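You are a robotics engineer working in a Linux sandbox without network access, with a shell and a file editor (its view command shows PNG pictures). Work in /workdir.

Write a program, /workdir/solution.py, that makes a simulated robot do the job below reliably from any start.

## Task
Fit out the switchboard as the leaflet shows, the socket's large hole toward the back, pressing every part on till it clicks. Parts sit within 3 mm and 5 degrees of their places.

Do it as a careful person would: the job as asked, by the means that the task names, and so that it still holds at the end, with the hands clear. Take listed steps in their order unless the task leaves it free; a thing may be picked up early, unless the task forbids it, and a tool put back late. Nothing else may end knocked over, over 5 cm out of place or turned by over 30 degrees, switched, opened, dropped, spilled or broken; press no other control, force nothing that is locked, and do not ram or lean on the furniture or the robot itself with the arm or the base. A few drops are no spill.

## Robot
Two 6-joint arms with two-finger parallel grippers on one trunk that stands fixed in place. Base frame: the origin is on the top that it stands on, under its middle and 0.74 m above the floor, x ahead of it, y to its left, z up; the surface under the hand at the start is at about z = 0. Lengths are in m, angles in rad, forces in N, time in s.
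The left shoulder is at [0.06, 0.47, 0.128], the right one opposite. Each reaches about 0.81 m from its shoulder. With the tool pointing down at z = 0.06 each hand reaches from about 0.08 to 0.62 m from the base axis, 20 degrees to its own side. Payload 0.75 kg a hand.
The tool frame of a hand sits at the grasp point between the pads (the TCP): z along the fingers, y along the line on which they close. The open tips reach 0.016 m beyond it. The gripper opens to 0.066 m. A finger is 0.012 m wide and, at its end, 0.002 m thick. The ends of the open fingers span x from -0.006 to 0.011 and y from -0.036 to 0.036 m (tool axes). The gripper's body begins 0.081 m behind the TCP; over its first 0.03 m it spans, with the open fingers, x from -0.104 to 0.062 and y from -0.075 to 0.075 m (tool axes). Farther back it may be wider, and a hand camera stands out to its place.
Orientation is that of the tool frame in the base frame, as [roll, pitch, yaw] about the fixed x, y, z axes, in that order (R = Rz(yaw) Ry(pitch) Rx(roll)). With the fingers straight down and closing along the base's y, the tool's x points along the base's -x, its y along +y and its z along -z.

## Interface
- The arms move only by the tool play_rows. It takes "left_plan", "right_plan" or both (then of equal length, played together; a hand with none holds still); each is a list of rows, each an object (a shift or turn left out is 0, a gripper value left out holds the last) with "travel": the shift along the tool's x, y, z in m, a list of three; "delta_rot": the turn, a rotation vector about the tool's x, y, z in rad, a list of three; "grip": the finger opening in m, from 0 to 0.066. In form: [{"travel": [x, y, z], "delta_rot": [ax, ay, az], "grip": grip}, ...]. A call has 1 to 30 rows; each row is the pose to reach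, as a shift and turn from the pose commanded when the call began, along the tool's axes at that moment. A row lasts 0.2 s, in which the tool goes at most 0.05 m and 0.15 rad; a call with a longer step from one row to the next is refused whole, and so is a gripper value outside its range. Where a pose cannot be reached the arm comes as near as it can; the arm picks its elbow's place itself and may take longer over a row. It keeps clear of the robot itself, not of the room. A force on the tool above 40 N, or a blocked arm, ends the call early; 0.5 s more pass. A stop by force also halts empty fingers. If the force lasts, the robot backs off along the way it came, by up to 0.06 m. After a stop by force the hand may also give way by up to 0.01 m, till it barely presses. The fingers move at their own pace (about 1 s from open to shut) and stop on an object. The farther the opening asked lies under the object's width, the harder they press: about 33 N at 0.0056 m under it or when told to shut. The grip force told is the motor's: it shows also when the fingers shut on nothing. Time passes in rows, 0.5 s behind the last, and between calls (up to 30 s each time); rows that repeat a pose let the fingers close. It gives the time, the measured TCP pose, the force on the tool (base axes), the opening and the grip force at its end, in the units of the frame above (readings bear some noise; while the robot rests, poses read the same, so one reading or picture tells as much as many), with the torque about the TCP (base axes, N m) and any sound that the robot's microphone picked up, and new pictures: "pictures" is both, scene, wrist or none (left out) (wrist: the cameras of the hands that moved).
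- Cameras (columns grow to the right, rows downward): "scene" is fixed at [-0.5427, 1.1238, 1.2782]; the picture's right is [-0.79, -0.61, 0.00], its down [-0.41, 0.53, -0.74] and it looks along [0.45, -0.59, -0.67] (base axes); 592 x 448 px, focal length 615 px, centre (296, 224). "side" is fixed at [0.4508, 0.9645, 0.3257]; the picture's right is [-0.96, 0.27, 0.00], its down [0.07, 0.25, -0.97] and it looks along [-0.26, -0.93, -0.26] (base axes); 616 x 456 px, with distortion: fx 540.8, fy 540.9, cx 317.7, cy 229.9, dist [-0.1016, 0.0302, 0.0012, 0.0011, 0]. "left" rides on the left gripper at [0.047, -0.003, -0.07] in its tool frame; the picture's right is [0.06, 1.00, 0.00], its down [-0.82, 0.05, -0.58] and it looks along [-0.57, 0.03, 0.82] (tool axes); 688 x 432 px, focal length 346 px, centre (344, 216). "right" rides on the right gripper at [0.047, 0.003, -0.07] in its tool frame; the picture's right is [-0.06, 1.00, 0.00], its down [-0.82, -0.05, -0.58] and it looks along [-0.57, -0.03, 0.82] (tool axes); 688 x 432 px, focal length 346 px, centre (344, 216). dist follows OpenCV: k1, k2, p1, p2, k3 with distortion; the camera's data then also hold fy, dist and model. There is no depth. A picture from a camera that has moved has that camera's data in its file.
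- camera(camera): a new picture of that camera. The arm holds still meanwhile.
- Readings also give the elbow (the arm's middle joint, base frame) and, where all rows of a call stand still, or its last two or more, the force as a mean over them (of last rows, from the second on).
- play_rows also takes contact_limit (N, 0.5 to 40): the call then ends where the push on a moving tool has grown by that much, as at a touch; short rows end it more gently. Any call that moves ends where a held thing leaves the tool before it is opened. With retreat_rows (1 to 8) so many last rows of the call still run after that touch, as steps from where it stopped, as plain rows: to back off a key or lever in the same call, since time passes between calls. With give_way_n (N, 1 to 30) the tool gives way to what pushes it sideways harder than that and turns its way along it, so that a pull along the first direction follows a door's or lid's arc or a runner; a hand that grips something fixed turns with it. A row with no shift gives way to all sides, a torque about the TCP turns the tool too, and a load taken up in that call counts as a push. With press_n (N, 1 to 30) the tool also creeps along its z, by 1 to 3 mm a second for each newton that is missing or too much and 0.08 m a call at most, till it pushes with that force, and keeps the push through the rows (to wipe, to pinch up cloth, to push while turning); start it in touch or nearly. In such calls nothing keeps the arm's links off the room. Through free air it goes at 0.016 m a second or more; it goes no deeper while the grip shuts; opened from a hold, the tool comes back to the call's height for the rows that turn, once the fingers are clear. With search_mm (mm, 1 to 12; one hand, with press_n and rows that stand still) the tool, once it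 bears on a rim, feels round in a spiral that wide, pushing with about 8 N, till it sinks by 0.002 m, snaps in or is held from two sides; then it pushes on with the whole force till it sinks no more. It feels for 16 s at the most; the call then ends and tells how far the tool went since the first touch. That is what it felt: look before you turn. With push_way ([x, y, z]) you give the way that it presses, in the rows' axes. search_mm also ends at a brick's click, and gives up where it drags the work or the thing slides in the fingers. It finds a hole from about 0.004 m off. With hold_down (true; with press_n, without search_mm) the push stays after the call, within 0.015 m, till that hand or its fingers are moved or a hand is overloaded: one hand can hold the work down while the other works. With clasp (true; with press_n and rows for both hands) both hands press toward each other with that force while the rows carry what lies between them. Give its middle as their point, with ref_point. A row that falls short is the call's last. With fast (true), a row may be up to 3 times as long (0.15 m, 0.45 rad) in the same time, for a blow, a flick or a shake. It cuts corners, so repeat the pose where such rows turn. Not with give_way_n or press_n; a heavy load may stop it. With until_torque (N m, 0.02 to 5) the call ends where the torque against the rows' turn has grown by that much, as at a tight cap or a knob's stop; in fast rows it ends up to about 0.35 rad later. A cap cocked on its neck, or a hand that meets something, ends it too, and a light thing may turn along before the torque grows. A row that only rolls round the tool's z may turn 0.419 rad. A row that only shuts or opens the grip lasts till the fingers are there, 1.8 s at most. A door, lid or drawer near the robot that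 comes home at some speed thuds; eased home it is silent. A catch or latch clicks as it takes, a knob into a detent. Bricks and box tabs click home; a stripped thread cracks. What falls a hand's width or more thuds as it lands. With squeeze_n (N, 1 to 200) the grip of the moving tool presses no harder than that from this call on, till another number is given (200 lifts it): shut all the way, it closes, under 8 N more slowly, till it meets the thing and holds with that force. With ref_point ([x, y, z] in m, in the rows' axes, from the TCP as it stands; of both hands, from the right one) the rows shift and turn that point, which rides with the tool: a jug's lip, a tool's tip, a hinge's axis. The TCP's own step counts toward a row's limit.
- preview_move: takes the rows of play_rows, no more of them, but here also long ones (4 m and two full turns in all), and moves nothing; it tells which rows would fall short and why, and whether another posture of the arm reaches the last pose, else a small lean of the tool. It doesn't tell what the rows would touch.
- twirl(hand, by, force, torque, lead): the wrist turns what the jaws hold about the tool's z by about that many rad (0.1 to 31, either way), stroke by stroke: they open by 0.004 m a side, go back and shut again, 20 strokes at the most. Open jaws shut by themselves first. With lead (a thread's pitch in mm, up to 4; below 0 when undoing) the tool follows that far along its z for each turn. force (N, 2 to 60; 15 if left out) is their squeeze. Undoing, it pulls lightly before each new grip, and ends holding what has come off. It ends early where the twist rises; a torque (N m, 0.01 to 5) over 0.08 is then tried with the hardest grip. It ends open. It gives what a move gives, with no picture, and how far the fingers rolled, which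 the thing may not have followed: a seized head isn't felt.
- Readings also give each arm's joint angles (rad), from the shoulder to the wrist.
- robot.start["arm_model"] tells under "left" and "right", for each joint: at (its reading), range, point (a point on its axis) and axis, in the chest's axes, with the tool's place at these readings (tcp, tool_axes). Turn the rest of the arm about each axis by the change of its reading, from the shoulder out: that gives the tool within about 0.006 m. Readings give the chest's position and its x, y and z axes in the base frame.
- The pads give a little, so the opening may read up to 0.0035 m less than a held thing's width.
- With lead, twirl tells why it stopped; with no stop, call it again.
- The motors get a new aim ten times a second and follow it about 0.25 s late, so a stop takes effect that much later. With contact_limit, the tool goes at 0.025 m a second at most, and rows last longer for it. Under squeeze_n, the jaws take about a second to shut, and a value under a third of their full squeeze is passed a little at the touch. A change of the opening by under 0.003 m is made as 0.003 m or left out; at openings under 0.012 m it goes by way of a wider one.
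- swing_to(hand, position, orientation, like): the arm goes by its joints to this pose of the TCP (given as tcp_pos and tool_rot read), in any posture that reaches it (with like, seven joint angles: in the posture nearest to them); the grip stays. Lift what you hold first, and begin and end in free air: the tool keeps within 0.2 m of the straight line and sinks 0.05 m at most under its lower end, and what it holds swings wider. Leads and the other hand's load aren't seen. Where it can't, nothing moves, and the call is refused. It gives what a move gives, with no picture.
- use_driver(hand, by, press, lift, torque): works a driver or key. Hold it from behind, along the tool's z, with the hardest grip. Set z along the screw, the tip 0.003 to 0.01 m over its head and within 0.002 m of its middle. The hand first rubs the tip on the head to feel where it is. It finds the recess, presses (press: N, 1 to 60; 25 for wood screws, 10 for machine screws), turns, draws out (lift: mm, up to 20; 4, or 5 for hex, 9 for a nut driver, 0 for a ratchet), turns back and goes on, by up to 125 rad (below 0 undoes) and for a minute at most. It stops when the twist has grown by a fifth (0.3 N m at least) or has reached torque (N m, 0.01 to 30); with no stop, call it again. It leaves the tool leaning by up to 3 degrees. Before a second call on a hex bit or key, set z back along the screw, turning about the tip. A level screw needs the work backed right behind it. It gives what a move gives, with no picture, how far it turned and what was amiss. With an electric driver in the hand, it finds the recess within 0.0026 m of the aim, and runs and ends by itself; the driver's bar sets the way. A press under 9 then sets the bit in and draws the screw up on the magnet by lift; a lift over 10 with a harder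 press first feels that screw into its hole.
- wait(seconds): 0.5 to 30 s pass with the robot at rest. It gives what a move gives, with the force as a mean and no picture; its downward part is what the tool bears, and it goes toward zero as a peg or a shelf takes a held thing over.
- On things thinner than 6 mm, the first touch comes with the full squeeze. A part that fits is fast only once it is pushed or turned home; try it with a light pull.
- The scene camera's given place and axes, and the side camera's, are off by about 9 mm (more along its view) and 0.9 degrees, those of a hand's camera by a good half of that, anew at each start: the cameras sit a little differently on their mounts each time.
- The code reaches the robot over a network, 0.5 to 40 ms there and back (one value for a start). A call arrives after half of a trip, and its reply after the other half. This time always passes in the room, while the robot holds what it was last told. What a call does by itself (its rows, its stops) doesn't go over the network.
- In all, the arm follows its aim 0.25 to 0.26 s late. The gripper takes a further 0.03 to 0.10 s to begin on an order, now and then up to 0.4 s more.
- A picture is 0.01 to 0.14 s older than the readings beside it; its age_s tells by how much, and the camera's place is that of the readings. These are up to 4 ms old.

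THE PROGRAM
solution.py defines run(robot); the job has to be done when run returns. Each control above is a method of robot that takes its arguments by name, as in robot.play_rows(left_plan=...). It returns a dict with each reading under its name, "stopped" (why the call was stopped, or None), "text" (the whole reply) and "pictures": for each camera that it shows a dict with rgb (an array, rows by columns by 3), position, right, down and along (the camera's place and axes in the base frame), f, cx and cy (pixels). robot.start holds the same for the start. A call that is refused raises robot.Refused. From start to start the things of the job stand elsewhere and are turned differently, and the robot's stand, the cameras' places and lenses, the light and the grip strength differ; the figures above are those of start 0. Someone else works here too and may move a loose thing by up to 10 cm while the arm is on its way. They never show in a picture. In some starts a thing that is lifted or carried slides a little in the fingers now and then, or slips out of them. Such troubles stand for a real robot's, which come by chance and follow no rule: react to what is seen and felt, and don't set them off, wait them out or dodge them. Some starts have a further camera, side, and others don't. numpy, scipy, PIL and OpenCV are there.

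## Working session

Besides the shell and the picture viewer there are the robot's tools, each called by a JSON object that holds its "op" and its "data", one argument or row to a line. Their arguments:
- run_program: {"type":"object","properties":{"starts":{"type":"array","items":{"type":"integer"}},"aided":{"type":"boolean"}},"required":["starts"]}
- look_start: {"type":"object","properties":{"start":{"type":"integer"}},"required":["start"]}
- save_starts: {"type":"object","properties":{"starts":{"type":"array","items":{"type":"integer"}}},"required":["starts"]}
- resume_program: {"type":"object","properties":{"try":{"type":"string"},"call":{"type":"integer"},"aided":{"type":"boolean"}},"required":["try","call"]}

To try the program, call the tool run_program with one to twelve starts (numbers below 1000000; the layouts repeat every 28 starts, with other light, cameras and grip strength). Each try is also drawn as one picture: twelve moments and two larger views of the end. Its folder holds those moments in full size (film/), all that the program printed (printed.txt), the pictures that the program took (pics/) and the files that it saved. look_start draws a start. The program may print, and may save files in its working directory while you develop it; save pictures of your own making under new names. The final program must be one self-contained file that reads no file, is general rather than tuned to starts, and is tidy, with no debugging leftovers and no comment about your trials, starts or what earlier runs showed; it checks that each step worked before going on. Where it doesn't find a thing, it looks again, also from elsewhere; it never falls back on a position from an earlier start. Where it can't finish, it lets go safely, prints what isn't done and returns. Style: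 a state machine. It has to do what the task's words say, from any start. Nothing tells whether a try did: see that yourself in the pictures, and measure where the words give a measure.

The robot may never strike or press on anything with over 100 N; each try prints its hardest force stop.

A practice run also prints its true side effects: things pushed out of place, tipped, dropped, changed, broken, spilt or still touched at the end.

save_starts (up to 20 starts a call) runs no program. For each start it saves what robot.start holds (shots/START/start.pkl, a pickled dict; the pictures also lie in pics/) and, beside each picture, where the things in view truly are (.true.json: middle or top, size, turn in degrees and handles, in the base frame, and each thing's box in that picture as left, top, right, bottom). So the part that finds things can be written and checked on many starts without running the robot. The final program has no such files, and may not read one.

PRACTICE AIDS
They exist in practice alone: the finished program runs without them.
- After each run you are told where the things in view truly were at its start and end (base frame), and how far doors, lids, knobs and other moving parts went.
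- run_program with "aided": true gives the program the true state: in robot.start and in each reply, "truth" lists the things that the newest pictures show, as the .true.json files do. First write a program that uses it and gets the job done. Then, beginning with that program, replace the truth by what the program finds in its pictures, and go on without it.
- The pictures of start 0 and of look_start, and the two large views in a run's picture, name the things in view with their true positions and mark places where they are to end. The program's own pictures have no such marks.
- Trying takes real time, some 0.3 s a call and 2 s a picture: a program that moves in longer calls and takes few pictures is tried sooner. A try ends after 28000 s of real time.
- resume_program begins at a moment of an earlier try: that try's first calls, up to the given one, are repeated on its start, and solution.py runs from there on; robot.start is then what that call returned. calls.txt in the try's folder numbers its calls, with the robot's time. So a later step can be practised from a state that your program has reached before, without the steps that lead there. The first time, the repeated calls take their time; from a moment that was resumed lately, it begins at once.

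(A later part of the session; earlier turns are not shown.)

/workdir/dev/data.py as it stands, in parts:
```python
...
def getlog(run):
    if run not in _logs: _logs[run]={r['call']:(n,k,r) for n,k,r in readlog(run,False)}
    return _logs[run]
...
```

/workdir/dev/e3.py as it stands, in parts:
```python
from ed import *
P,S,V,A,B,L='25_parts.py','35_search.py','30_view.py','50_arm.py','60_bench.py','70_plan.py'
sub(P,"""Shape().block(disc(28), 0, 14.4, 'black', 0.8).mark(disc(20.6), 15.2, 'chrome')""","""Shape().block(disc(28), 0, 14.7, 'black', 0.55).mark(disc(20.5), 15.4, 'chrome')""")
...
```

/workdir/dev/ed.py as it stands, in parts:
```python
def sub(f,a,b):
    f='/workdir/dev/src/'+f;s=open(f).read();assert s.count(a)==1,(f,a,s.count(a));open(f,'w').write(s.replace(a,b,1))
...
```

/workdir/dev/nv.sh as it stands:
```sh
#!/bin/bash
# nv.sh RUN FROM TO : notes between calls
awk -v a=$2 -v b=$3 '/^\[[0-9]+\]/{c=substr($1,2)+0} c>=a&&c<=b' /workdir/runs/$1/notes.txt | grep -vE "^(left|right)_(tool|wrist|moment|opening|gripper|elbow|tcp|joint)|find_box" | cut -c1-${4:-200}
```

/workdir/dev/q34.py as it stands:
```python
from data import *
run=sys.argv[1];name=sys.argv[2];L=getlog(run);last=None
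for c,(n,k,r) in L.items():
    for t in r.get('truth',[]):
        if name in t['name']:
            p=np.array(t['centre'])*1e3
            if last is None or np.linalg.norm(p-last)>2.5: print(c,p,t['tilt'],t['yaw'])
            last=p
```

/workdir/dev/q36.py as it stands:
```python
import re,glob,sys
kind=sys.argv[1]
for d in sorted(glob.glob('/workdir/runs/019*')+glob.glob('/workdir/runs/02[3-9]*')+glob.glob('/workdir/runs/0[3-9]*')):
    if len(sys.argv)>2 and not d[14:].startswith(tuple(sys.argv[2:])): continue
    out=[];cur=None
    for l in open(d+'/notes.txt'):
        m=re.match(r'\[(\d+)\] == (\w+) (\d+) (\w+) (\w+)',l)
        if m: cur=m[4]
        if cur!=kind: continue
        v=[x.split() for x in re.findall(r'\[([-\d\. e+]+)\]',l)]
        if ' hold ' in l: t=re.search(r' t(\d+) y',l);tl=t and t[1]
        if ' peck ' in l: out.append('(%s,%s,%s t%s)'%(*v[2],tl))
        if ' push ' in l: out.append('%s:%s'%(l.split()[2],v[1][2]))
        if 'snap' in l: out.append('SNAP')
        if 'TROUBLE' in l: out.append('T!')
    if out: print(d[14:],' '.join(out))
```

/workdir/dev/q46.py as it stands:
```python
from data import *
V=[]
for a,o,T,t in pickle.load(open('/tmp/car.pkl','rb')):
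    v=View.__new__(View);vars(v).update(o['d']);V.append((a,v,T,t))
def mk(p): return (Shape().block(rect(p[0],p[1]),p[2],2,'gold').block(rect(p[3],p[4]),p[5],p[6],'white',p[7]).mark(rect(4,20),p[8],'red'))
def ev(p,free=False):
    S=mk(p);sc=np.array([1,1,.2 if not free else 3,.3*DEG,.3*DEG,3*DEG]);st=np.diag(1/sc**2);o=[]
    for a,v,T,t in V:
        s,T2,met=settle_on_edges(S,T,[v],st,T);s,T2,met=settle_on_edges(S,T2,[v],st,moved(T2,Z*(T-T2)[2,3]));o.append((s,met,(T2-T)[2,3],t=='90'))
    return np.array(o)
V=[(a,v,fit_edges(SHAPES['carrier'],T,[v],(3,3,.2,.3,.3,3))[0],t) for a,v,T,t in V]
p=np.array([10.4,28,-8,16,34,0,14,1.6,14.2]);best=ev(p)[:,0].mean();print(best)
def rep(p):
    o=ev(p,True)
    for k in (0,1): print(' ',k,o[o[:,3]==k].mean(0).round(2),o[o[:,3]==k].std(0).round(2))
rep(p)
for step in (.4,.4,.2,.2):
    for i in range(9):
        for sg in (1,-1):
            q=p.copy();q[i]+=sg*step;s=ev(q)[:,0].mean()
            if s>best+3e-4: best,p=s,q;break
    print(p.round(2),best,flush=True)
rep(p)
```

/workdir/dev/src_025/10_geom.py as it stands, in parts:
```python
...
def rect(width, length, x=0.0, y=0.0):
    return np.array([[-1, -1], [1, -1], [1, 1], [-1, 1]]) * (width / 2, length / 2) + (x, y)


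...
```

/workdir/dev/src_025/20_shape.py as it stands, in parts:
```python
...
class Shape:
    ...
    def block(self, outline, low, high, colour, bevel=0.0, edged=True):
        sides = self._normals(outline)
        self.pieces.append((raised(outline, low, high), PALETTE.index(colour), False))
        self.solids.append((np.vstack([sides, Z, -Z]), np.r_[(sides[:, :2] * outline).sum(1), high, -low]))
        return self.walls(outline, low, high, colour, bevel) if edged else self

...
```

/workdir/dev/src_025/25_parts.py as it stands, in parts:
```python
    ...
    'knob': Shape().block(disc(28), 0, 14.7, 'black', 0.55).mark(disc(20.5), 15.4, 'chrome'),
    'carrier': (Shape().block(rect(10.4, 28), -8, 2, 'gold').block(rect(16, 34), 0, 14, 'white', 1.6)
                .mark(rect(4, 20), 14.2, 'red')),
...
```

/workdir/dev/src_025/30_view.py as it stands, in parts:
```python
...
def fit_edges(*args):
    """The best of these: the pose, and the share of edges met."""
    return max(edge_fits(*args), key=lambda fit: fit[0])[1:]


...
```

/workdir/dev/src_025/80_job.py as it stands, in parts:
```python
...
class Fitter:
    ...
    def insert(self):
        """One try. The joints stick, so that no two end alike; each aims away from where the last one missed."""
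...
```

```bash
cd /workdir/dev; sed -i 's/p=np.array(\[10.4,28,-8,16,34,0,14,1.6,14.2\])/p=np.array([10.4,28.4,-7.2,16,34,-.2,14,1.6,14.2])/; s/for step in (.4,.4,.2,.2)/for step in (.2,.2,.2,.1,.1)/' q46.py; cat >> q46.py <<'E'
for q in (p,[10.4,28.4,-7.2,16,34,0,14,1.6,14.2],[10.4,28.4,-7,16,34,0,14,1.6,14.2]):
    S=mk(q);print(q,[round((fit_edges(S,T,[v],(3,3,2,3,3,3))[0]-T)[2,3],1) for a,v,T,t in V if t=='90'])
E
python3 q46.py; python3 q36.py carrier 025 | head -50
```

```text
0.873464178867032
  0 [ 0.95  0.98 -0.68  0.  ] [0.04 0.02 0.27 0.  ]
  1 [ 0.83  0.94 -1.58  1.  ] [0.07 0.04 1.72 0.  ]
[10.4 28.4 -7.2 16.  34.  -0.2 14.   1.6 14.2] 0.873464178867032
[10.4 28.4 -7.2 16.  34.  -0.2 14.   1.6 14.2] 0.873464178867032
[10.4 28.4 -7.2 16.  34.  -0.2 14.   1.6 14.2] 0.873464178867032
[10.4 28.4 -7.2 16.  34.1 -0.3 14.   1.6 14.2] 0.876096453527862
[10.4 28.4 -7.2 16.  34.1 -0.3 14.   1.6 14.2] 0.876096453527862
  0 [ 0.95  0.99 -0.89  0.  ] [0.04 0.01 0.25 0.  ]
  1 [ 0.83  0.94 -1.7   1.  ] [0.07 0.05 1.74 0.  ]
[10.4 28.4 -7.2 16.  34.1 -0.3 14.   1.6 14.2] [np.float64(-2.6), np.float64(0.4), np.float64(-0.4), np.float64(1.1), np.float64(-0.9), np.float64(-1.4), np.float64(-1.0), np.float64(0.0), np.float64(-1.2), np.float64(-0.1), np.float64(-1.2), np.float64(-1.6), np.float64(-2.7), np.float64(-1.9), np.float64(-0.7), np.float64(-1.6), np.float64(-0.0), np.float64(-1.2), np.float64(-0.4), np.float64(-1.3)]
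[10.4, 28.4, -7.2, 16, 34, 0, 14, 1.6, 14.2] [np.float64(-2.8), np.float64(0.4), np.float64(-1.7), np.float64(1.1), np.float64(-1.7), np.float64(-1.2), np.float64(-1.6), np.float64(0.1), np.float64(-2.2), np.float64(0.0), np.float64(-1.5), np.float64(-1.5), np.float64(-2.5), np.float64(-1.8), np.float64(-1.3), np.float64(-1.5), np.float64(-1.6), np.float64(-1.3), np.float64(0.1), np.float64(-1.6)]
[10.4, 28.4, -7, 16, 34, 0, 14, 1.6, 14.2] [np.float64(-2.0), np.float64(1.2), np.float64(-0.8), np.float64(1.2), np.float64(-0.6), np.float64(-1.4), np.float64(-0.7), np.float64(0.2), np.float64(-0.9), np.float64(0.1), np.float64(-0.9), np.float64(-0.8), np.float64(-2.0), np.float64(-1.2), np.float64(-0.6), np.float64(-0.9), np.float64(-1.0), np.float64(-1.0), np.float64(0.5), np.float64(-0.9)]
025_start28 (0.,0.3,6.4 t2) 0:6.1 4:4.1 SNAP 4:2.1
025_start29 (-0.3,0.5,5.8 t0) 0:5.7 4:5.7 8:3. SNAP 8:-0.3
025_start30 T! (0.1,1.3,6.2 t0) 0:6.2 4:5.7 8:4.7 SNAP 12:-1.2
025_start31 (-0.1,0.4,5.5 t0) 0:5.3 4:3.5 4:3.3 SNAP 8:-0.1
025_start33 (-0.1,0.9,5.8 t0) 0:5.8 4:5.7 8:5.7 12:5.6 SNAP 16:-0.8
025_start34 (0.1,-0.2,4.9 t0) 0:3.9 4:3.1 SNAP 8:-0.5
025_start35 (-0.2,0.6,5.7 t1) 0:5.3 4:4.1 SNAP 8:0.3
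025_start36 (0.,0.1,5.8 t1) 0:5.6 4:4.3 SNAP 8:-0.
025_start37 (-0.2,-0.3,5.6 t0) 0:4.1 0:3.5 SNAP 4:-0.3
025_start39 (0.5,-0.9,7.2 t1) 0:7.2 4:5.9 8:2.9 SNAP 8:-0.3
```

```bash
cd /workdir/dev; cat > e.py <<'E'
from ed import *
sub('25_parts.py',"block(rect(10.4, 28), -8, 2, 'gold')","block(rect(10.4, 28.4), -7, 2, 'gold')")
E
python3 e.py; grep -n "FORCED" ../runs/026_start54/notes.txt | cut -c1-120; ./nv.sh 026_start54 1025 1185 230| grep -vE "   box|push|near|RECOVER|CHOOSE|==|sheet"; python3 q34.py 026_start54 carrier | head -20
```

```text
57:[105]    FORCED DROP main 0.0 [141.7  87.5  83.3] tilt 0
126:[191]    FORCED DROP base 0.0 [332.1 -22.3 101.2] tilt 6
219:[328]    FORCED DROP neon 0.0 [309.9  94.  130. ] tilt 0
275:[396]    FORCED DROP switch 0.0 [ 352.5 -222.5   75.9] tilt 84
340:[481]    FORCED DROP regulator 0.0 [288.7 -96.4 134.5] tilt 3
437:[615]    FORCED DROP socket 0.0 [267.6 223.6 101.2] tilt 0
518:[710]    FORCED DROP switch 0.0 [ 261.7 -117.6   97. ] tilt 0
567:[770]    FORCED DROP switch 0.0 [219.2 301.1  67.5] tilt 87
656:[879]    FORCED DROP knob 0.0 [ 302.5 -420.1   71.2] tilt 1
708:[941]    FORCED DROP carrier 0.0 [266.2 242.6  70.5] tilt 59
970:[1308]    FORCED DROP frame 0.0 [330.3 141.8 111.1] tilt 0
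[1026]    second look [ 0.1  0.5  2.8  2.7  1.1 -0.7] 0.93
[1031]    at grasp [-0.8  0.9  3.3 -0.   0.1  0.3] 30.21
[1032]    width 20.6 22.21
[1034]    hold [-2.1  0.2  1.3 -0.   0.   0.1] 0.70 | true carrier [-5.8  4.6  6. ] t82 y178
[1036]    hold [-0.4  0.1  0.4 -0.   0.7  0.1] 0.82 | true carrier [-8.6 -0.4  7. ] t94 y124
[1038]    put down [-0.6  1.8 -3.4 -0.1  0.2  0.1] [ 0.4 -1.1  2.4]
[1045]    examine carrier t9 3469 0.52; carrier t0 7216 0.57; carrier t83 40403 0.97; carrier t68 18147 0.59; carrier t149 16935 0.88; carrier t90 33431 0.79;
[1045]    close carrier [263.5 278.7   5.6] tilt 83 share 0.80 met 0.97 | true carrier [-3.5 -1.7  8.4] t90 y-119
[1045]    plan cost 20.7 (here 3.2, direct inf)
[1048]    second look [ 2.5  1.4  1.4  6.3 -4.8  0.1] 0.91
[1054]    at grasp [ 3.6  2.3  5.9  1.3 -0.4 -1. ] 48.0
[1054] TROUBLE the fingers do not get down beside the carrier
[1059]    examine carrier t180 2785 0.60; carrier t16 6046 0.52; carrier t158 9167 0.75; carrier t90 28634 0.73; carrier t151 15357 0.86; carrier t70 17582 0.59; carrier t84 32391 0.83;
[1059]    close carrier [264.4 278.5   8.7] tilt 84 share 0.72 met 0.83 | true carrier [-4.4 -1.5  5.3] t90 y-119
[1059]    plan cost 23.2 (here 5.7, direct inf)
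[1063]    second look [ 1.8  2.3  2.6  2.3  8.2 -3.9] 0.64
[1066]    at grasp [-0.   0.4  3.   0.5 -0.1 -0.5] 48.0
[1067]    width 33.4 34.0
[1069]    hold [-1.7 -0.2 -2.6 -0.2 -7.7  0.3] 0.75 | true carrier [-5.7 -3.5  0.2] t90 y160
[1072]    hold [ 0.3 -0.2 -0.4 -0.2  0.   0.3] 0.90 | true carrier [-5.  -2.2 -0.6] t90 y-51
[1074]    put down [-0.5  0.9  1.   0.3  0.4  0.4] [-0.8  3.1 11.4]
[1081]    examine carrier t180 4273 0.86; carrier t151 8655 0.80; carrier t156 8938 0.83; carrier t90 25225 0.83;
[1081]    close carrier [276.2 207.4   7.2] tilt 90 share 0.54 met 0.83 | true carrier [-7.2  1.6  6.8] t90 y32
[1081]    plan cost 22.7 (here 3.9, direct inf)
[1084]    second look [-1.8  2.9  1.   0.2 -0.4 -0.3] 0.95
[1090]    at grasp [ 0.6 -1.8  4.9 -0.8  0.   0.2] 48.0
[1090] TROUBLE the fingers do not get down beside the carrier
[1095]    examine carrier t6 2447 0.52; carrier t0 5612 0.55; carrier t90 29429 0.74; carrier t96 13725 0.76; carrier t151 15326 0.88; carrier t67 15944 0.57; carrier t84 33495 0.94;
[1095]    close carrier [277.  209.7   4.8] tilt 84 share 0.76 met 0.94 | true carrier [-7.  -2.7  9.2] t90 y32
[1095]    plan cost 22.5 (here 4.8, direct inf)
[1098]    second look [-1.1 -0.2 -0.8  3.  -2.   0.5] 0.65
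[1104]    at grasp [ 0.3 -2.4  9.5 -0.7  0.4  0.9] 48.0
[1104] TROUBLE the fingers do not get down beside the carrier
[1112]    examine carrier t90 2691 0.62; carrier t10 2805 0.73; carrier t153 2284 0.72; carrier t0 2755 0.61;
[1112]    close carrier [ 27.  -33.5  13.3] tilt 10 share 0.19 met 0.73 | true bell [227.  -15.5  24.7] t0 y-90
[1112] TROUBLE no grip on the carrier leads to its place
[1119]    examine
[1119]    nothing None
[1119] TROUBLE the carrier is not where it was seen
[1129]    loose frame(355,303 t0 0.38) frame(411,-364 t2 0.33) carrier(275,209 t80 0.76) carrier(26,-33 t10 0.19)
[1132]    strays []
[1134]    strays []
[1136]    strays []
[1142]    examine
[1142]    nothing None
[1142] TROUBLE the carrier is not where it was seen
[1153]    loose frame(355,303 t0 0.38) frame(411,-364 t2 0.33) carrier(275,209 t80 0.76) carrier(42,22 t90 0.41)
[1159]    examine carrier t97 2759 0.56; carrier t89 4332 0.78; carrier t27 4031 0.69;
[1159]    close carrier [41.1 20.  21.5] tilt 89 share 0.23 met 0.78 | true switch [213.9  -2.   16.5] t0 y-90
[1159]    plan cost 27.9 (here 8.4, direct inf)
[1164]    second look [-0.5 -2.3  2.   0.7 -0.3 -0.3] 0.08
[1164] TROUBLE the carrier does not lie as it seemed to
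[1171]    examine carrier t94 3110 0.64; carrier t154 2565 0.61; carrier t96 3182 0.71; carrier t157 2191 0.55; carrier t0 2884 0.51; carrier t21 3230 0.63;
[1171]    close carrier [41.1 18.9 14.1] tilt 21 share 0.23 met 0.63 | true switch [213.9  -0.9  23.9] t0 y-90
[1171] TROUBLE no grip on the carrier leads to its place
[1177]    examine carrier t20 2930 0.57; carrier t136 6648 0.73; carrier t90 29590 0.78;
[1177]    close carrier [280.3 204.   11. ] tilt 90 share 0.66 met 0.78 | true carrier [-8.3 -0.   3. ] t90 y32
[1177]    plan cost 26.3 (here 7.5, direct inf)
[1180]    second look [-1.8  1.3 -2.4  0.2  0.4 -0.3] 0.91
0 [293. 416.  11.] 83 90.0
936 [296. 416.  13.] 81 77.0
937 [298. 416.  63.] 81 79.0
939 [269. 248.  59.] 58 128.0
940 [257. 214.  17.] 180 -87.0
997 [258. 214.  68.] 180 -88.0
999 [143. 142.  60.] 108 -87.0
1000 [104. 129.  55.] 102 2.0
1002 [103. 131.  18.] 102 2.0
1003 [104. 131.  10.] 102 3.0
1033 [107. 129.  60.] 82 178.0
1035 [261. 275.  65.] 94 124.0
1037 [261. 274.  30.] 94 125.0
1038 [261. 277.  18.] 94 125.0
1040 [260. 277.  14.] 90 -119.0
1068 [261. 278.  63.] 90 160.0
1070 [232. 262.  60.] 29 126.0
1071 [272. 208.  57.] 90 -51.0
1073 [268. 210.  22.] 90 -58.0
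1074 [269. 209.  14.] 90 -65.0
```

```bash
cd /workdir/dev; ./nv.sh 026_start54 1275 1400 230| grep -vE "   box|push|near|RECOVER|CHOOSE|sheet" | head -50; python3 - <<'E'
import sys;sys.path.insert(0,'/workdir/dev')
from data import *
L=getlog('026_start54');print([t for t in L[max(L)][2]['truth'] if 'frame' in t['name']]); print([c for c in L if L[c][0]=='camera' and 1280<c<1330])
E
```

```text
[1276]    hold [-0.1 -0.2 -0.   0.5  0.  -0.1] 0.91 | true frame [-8.8 -3.5  1.5] t1 y90
[1279]    peck [ 0.5 -0.3] [-0.5 -0.3  5.3] from [ 0.3 -0.1 11.   0.2  0.1 -0.2] [0.3 1.6 2.3]
[1279] == PRESS 12 frame right t=2492 wall=2585
[1285]    heard snap
[1289] == VERIFY 12 frame right t=2502 wall=2595
[1291]    seated [ 0.1 -0.1 -0.3  0.2 -0.   0.1] 0.95 | true frame [-8.3 -2.6  0.7] t0 y90
[1291] == INSPECT 13 frame right t=0 wall=2596
[1296]    examine frame t0 502505 0.91;
[1296]    close frame [362.8 297.1   9.7] tilt 0 share 0.48 met 0.91 | true frame [-5.8 -3.1  1.3] t0 y-90
[1296] == PLAN 13 frame left t=0 wall=2603
[1296]    plan cost 3.3 (here 0.6, direct 3.3)
[1297] == PICK 13 frame left t=2516 wall=2604
[1299]    second look [-0.3 -0.6  0.2 -0.2 -0.3  0.1] 0.77
[1302]    at grasp [-0.6 -1.2 -0.9 -0.1 -0.1 -0.1] 66.0
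[1303]    width 57.0 58.0
[1304] == CARRY 13 frame left t=2527 wall=2611
[1305]    hold [-0.8  0.  -0.4 -0.1  0.1 -0.2] 0.93 | true frame [-4.9 -2.5  1.1] t0 y-90
[1305] == ALIGN 13 frame left t=0 wall=2613
[1308]    FORCED DROP frame 0.0 [330.3 141.8 111.1] tilt 0
[1308] TROUBLE dropped
[1310]    LOST at [330.3 141.8 111.1]
[1310] == SEARCH 13 frame left t=2537 wall=2619
[1318]    loose carrier(41,18 t21 0.23)
[1318] == SEARCH_BOX 13 frame left t=0 wall=2630
[1320]    strays []
[1322]    strays []
[1324]    strays []
[1324] == SURVEY 13 frame left t=0 wall=2644
[1351]    loose frame(353,155 t5 0.35)
[1351] == INSPECT 13 frame right t=0 wall=2682
[1355]    examine
[1355]    nothing None
[1355] TROUBLE the frame is not where it was seen
[1357] == SEARCH 13 frame left t=2640 wall=2690
[1364]    loose
[1364] == SEARCH_BOX 13 frame left t=0 wall=2700
[1366]    strays []
[1368]    strays []
[1371]    strays []
[1371] == SURVEY 13 frame left t=0 wall=2715
[1399]    loose
[1399] == SEARCH_BOX 13 frame right t=0 wall=2751
[{'name': 'gold cover frame', 'centre': [0.324, 0.154, 0.034], 'size': [0.165, 0.058, 0.009], 'yaw': -98.0, 'tilt': 16, 'foot_top_z': [0.006, 0.061]}, {'name': 'gold cover frame', 'centre': [0.331, 0.007, 0.043], 'size': [0.165, 0.058, 0.009], 'yaw': 90.0, 'tilt': 0, 'foot_top_z': [0.038, 0.047]}]
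[1291, 1296, 1299, 1305, 1313, 1315, 1318, 1320, 1322, 1324, 1327, 1329]
```

```bash
cd /workdir/dev; wc -l src/*; cat src/70_plan.py
```

```text
   97 src/10_geom.py
  100 src/20_shape.py
   61 src/25_parts.py
  272 src/30_view.py
  208 src/35_search.py
  119 src/40_model.py
  207 src/50_arm.py
  156 src/60_bench.py
  135 src/70_plan.py
  595 src/80_job.py
 1950 total
# ---------------------------------------------------------------- choosing grips

@dataclass
class Grasp:
    T: np.ndarray     # the tool in the part's frame
    width: float
    cost: float       # how poor a hold it is
    seating: float    # and how poor for seating the part


def face_piece(kind):
    """The lowest and highest corner of the piece that a part is held by."""
    return SHAPES[kind].bounds[0 if kind in ('knob', 'frame') else 1]


def seating_cost(kind, T, grace=0.0):
    """A part is seated with the fingers at its ends and the hand nearly straight over it."""
    lean = np.arccos(np.clip(-T[2, 2], -1, 1))
    return (lean / (12 * DEG)) ** 2 if lean < 27 * DEG + grace and (kind == 'knob' or abs(T[1, 1]) > 0.9) else np.inf


@cache
def grasps_for(kind):
    """The grips on a part's face piece, from all sides; in need, also from face to back."""
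    shape = SHAPES[kind]
    level, grasps = face_piece(kind)[1][2] / 2, []
    if kind == 'knob':
        ways = [(pose(Z * level, rot(Z * spin * DEG)), shape.size[1], 0) for spin in range(0, 180, 30)]
    else:
        ways = [(pose(Z * level), shape.size[1], 0)]
    if kind not in ('knob', 'frame'):
        ways += [(pose(Z * level, rot(Z * np.pi / 2)), shape.size[0], 3),
                 (pose(shape.middle, rot(X * np.pi / 2)), shape.size[2], 6)]
    for (centre, width, cost), flip, pitch in itertools.product(ways, (0, np.pi), np.arange(-180, 180, 7.5) * DEG):
        depth = 0.4 * level - 3 * abs(np.sin(pitch)) if abs(pitch) < 27 * DEG and not cost else 4.0
        T = centre @ pose(axes=down(flip, pitch)) @ pose((-2.2, 0, depth - TIP))
        grasps.append(Grasp(T, width, cost, seating_cost(kind, T)))
    return grasps


def clamped(hold, grasp):
    """A part's pose in the tool frame once the fingers have centred and squared it."""
    ideal = inv(grasp.T)
    miss = gap(ideal, hold)
    return moved(ideal, miss[:3] * (1, 0, 1), miss[3:] * (0, 1, 0))


def turns_alike(kind):
    """The turns about its face's normal after which a part looks the same."""
    return np.arange(0, 360, {'socket': 360, 'knob': 15}.get(kind, 180)) * DEG


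class Planner:
    """Finds the cheapest series of moves that takes a part to its seat. Where one move can't do it,
    the part is set down on the way: to stand it up, to turn it, or for the other hand."""

    EXTRA_MOVE = 12

    def __init__(self, bench, arms, part, step, shunned):
        self.bench, self.arms, self.part, self.shunned = bench, arms, part, shunned
        self.grasps = grasps_for(part.kind)
        self.pointing = np.array([grasp.T[:3, 2] for grasp in self.grasps])
        self.obstacles = bench.obstacles(but=part)
        self.seats = [spun(bench.level_box @ LEAFLET[step][1], angle) for angle in turns_alike(part.kind)]

    def cost(self, arm, T, grasp):
        """What it costs to have the hand at a part that stands at T."""
        tool = T @ grasp.T
        if -tool[2, 2] < np.cos(56 * DEG) or apart(T[:, 3], arm.shoulder) > 740:
            return np.inf
        opening = grasp.width + 6
        room = min(arm.room_at(tool, opening), arm.room_at(arm.above(tool, 45), opening) + 0.02)
        clear = self.obstacles.clearance(tool, hand_points(opening)) if room > 0.03 else -np.inf
        if clear < -1.5:
            return np.inf
        failures = sum(name == arm.name and np.linalg.norm(gap(tool, other) * (1, 1, 1, 100, 100, 100)) < 30
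                       for name, other in self.shunned)
        return (np.arccos(min(-tool[2, 2], 1)) / (30 * DEG)) ** 2 + 0.3 / room + 5 * np.exp(-clear / 3) + 5 * failures

    def costs(self, T):
        costs = np.full((len(self.arms), len(self.grasps)), np.inf)
        for k in np.flatnonzero(self.pointing @ T[2, :3] < -0.5):
            costs[:, k] = [self.cost(arm, T, self.grasps[k]) + self.grasps[k].cost for arm in self.arms]
        return costs

    def seating(self, arm, grasp):
        """The cost of seating the part out of this grip, and the way round to do it."""
        if np.isinf(grasp.seating):
            return np.inf, None
        return min(((self.cost(arm, T, grasp) + grasp.seating, T) for T in self.seats), key=lambda way: way[0])

    @cached_property
    def finishing(self):
        return np.array([[self.seating(arm, grasp)[0] for grasp in self.grasps] for arm in self.arms])

    @cached_property
    def stages(self):
        """Poses to set the part down in, the costs of all grips there, and the cost from there to the end."""
        kind = self.part.kind
        lying = tilt(self.part.T) > 45 * DEG
        needed = np.linalg.norm(SHAPES[kind].size[:2]) / 2 * (0.7 if kind == 'frame' else 1) + 8
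        poses = [laid(kind, rest, yaw, place) for place, room in self.bench.free_places(self.part) if room > needed
                 for rest in rests(kind)[:1 + lying] for yaw in range(0, 30 if kind == 'knob' and rest[2, 2] > 0.9 else 360, 30)]
        costs = np.array([self.costs(T) for T in poses]).reshape(-1, *self.finishing.shape)
        onward = self.finishing
        for _ in range(3):
            rest = (costs + onward).min((1, 2), initial=np.inf) + self.EXTRA_MOVE
            onward = np.minimum(self.finishing, (costs + rest[:, None, None]).min(0, initial=np.inf))
        return poses, onward, rest

    def first_grip(self):
        """The arm and the grasp to begin with."""
        here = self.costs(self.part.T)
        total = here + self.finishing
        if total.min() > self.EXTRA_MOVE + 6:
            total = here + self.stages[1]
        if np.isinf(total.min()):
            raise Trouble(f'no grip on the {self.part.kind} leads to its place')
        arm, grasp = np.unravel_index(total.argmin(), total.shape)
        log('   plan cost %.1f (here %.1f, direct %.1f)' % (total.min(), here[arm, grasp], (here + self.finishing).min()))  # dev
        return self.arms[arm], self.grasps[grasp]

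    def destination(self, arm, grasp, may_seat=True):
        """Where to take the part that is held like this, and whether that is its seat."""
        cost, seat = self.seating(arm, grasp) if may_seat else (np.inf, None)
        if cost > self.EXTRA_MOVE + 3:
            poses, _, rest = self.stages
            totals = [self.cost(arm, T, grasp) + min(onward, 1000) for T, onward in zip(poses, rest)]
            if min(totals, default=np.inf) < cost:
                return poses[np.argmin(totals)], False
        if np.isinf(cost):
            raise Trouble(f'there is no place to take the {self.part.kind} to')
        return seat, True
```

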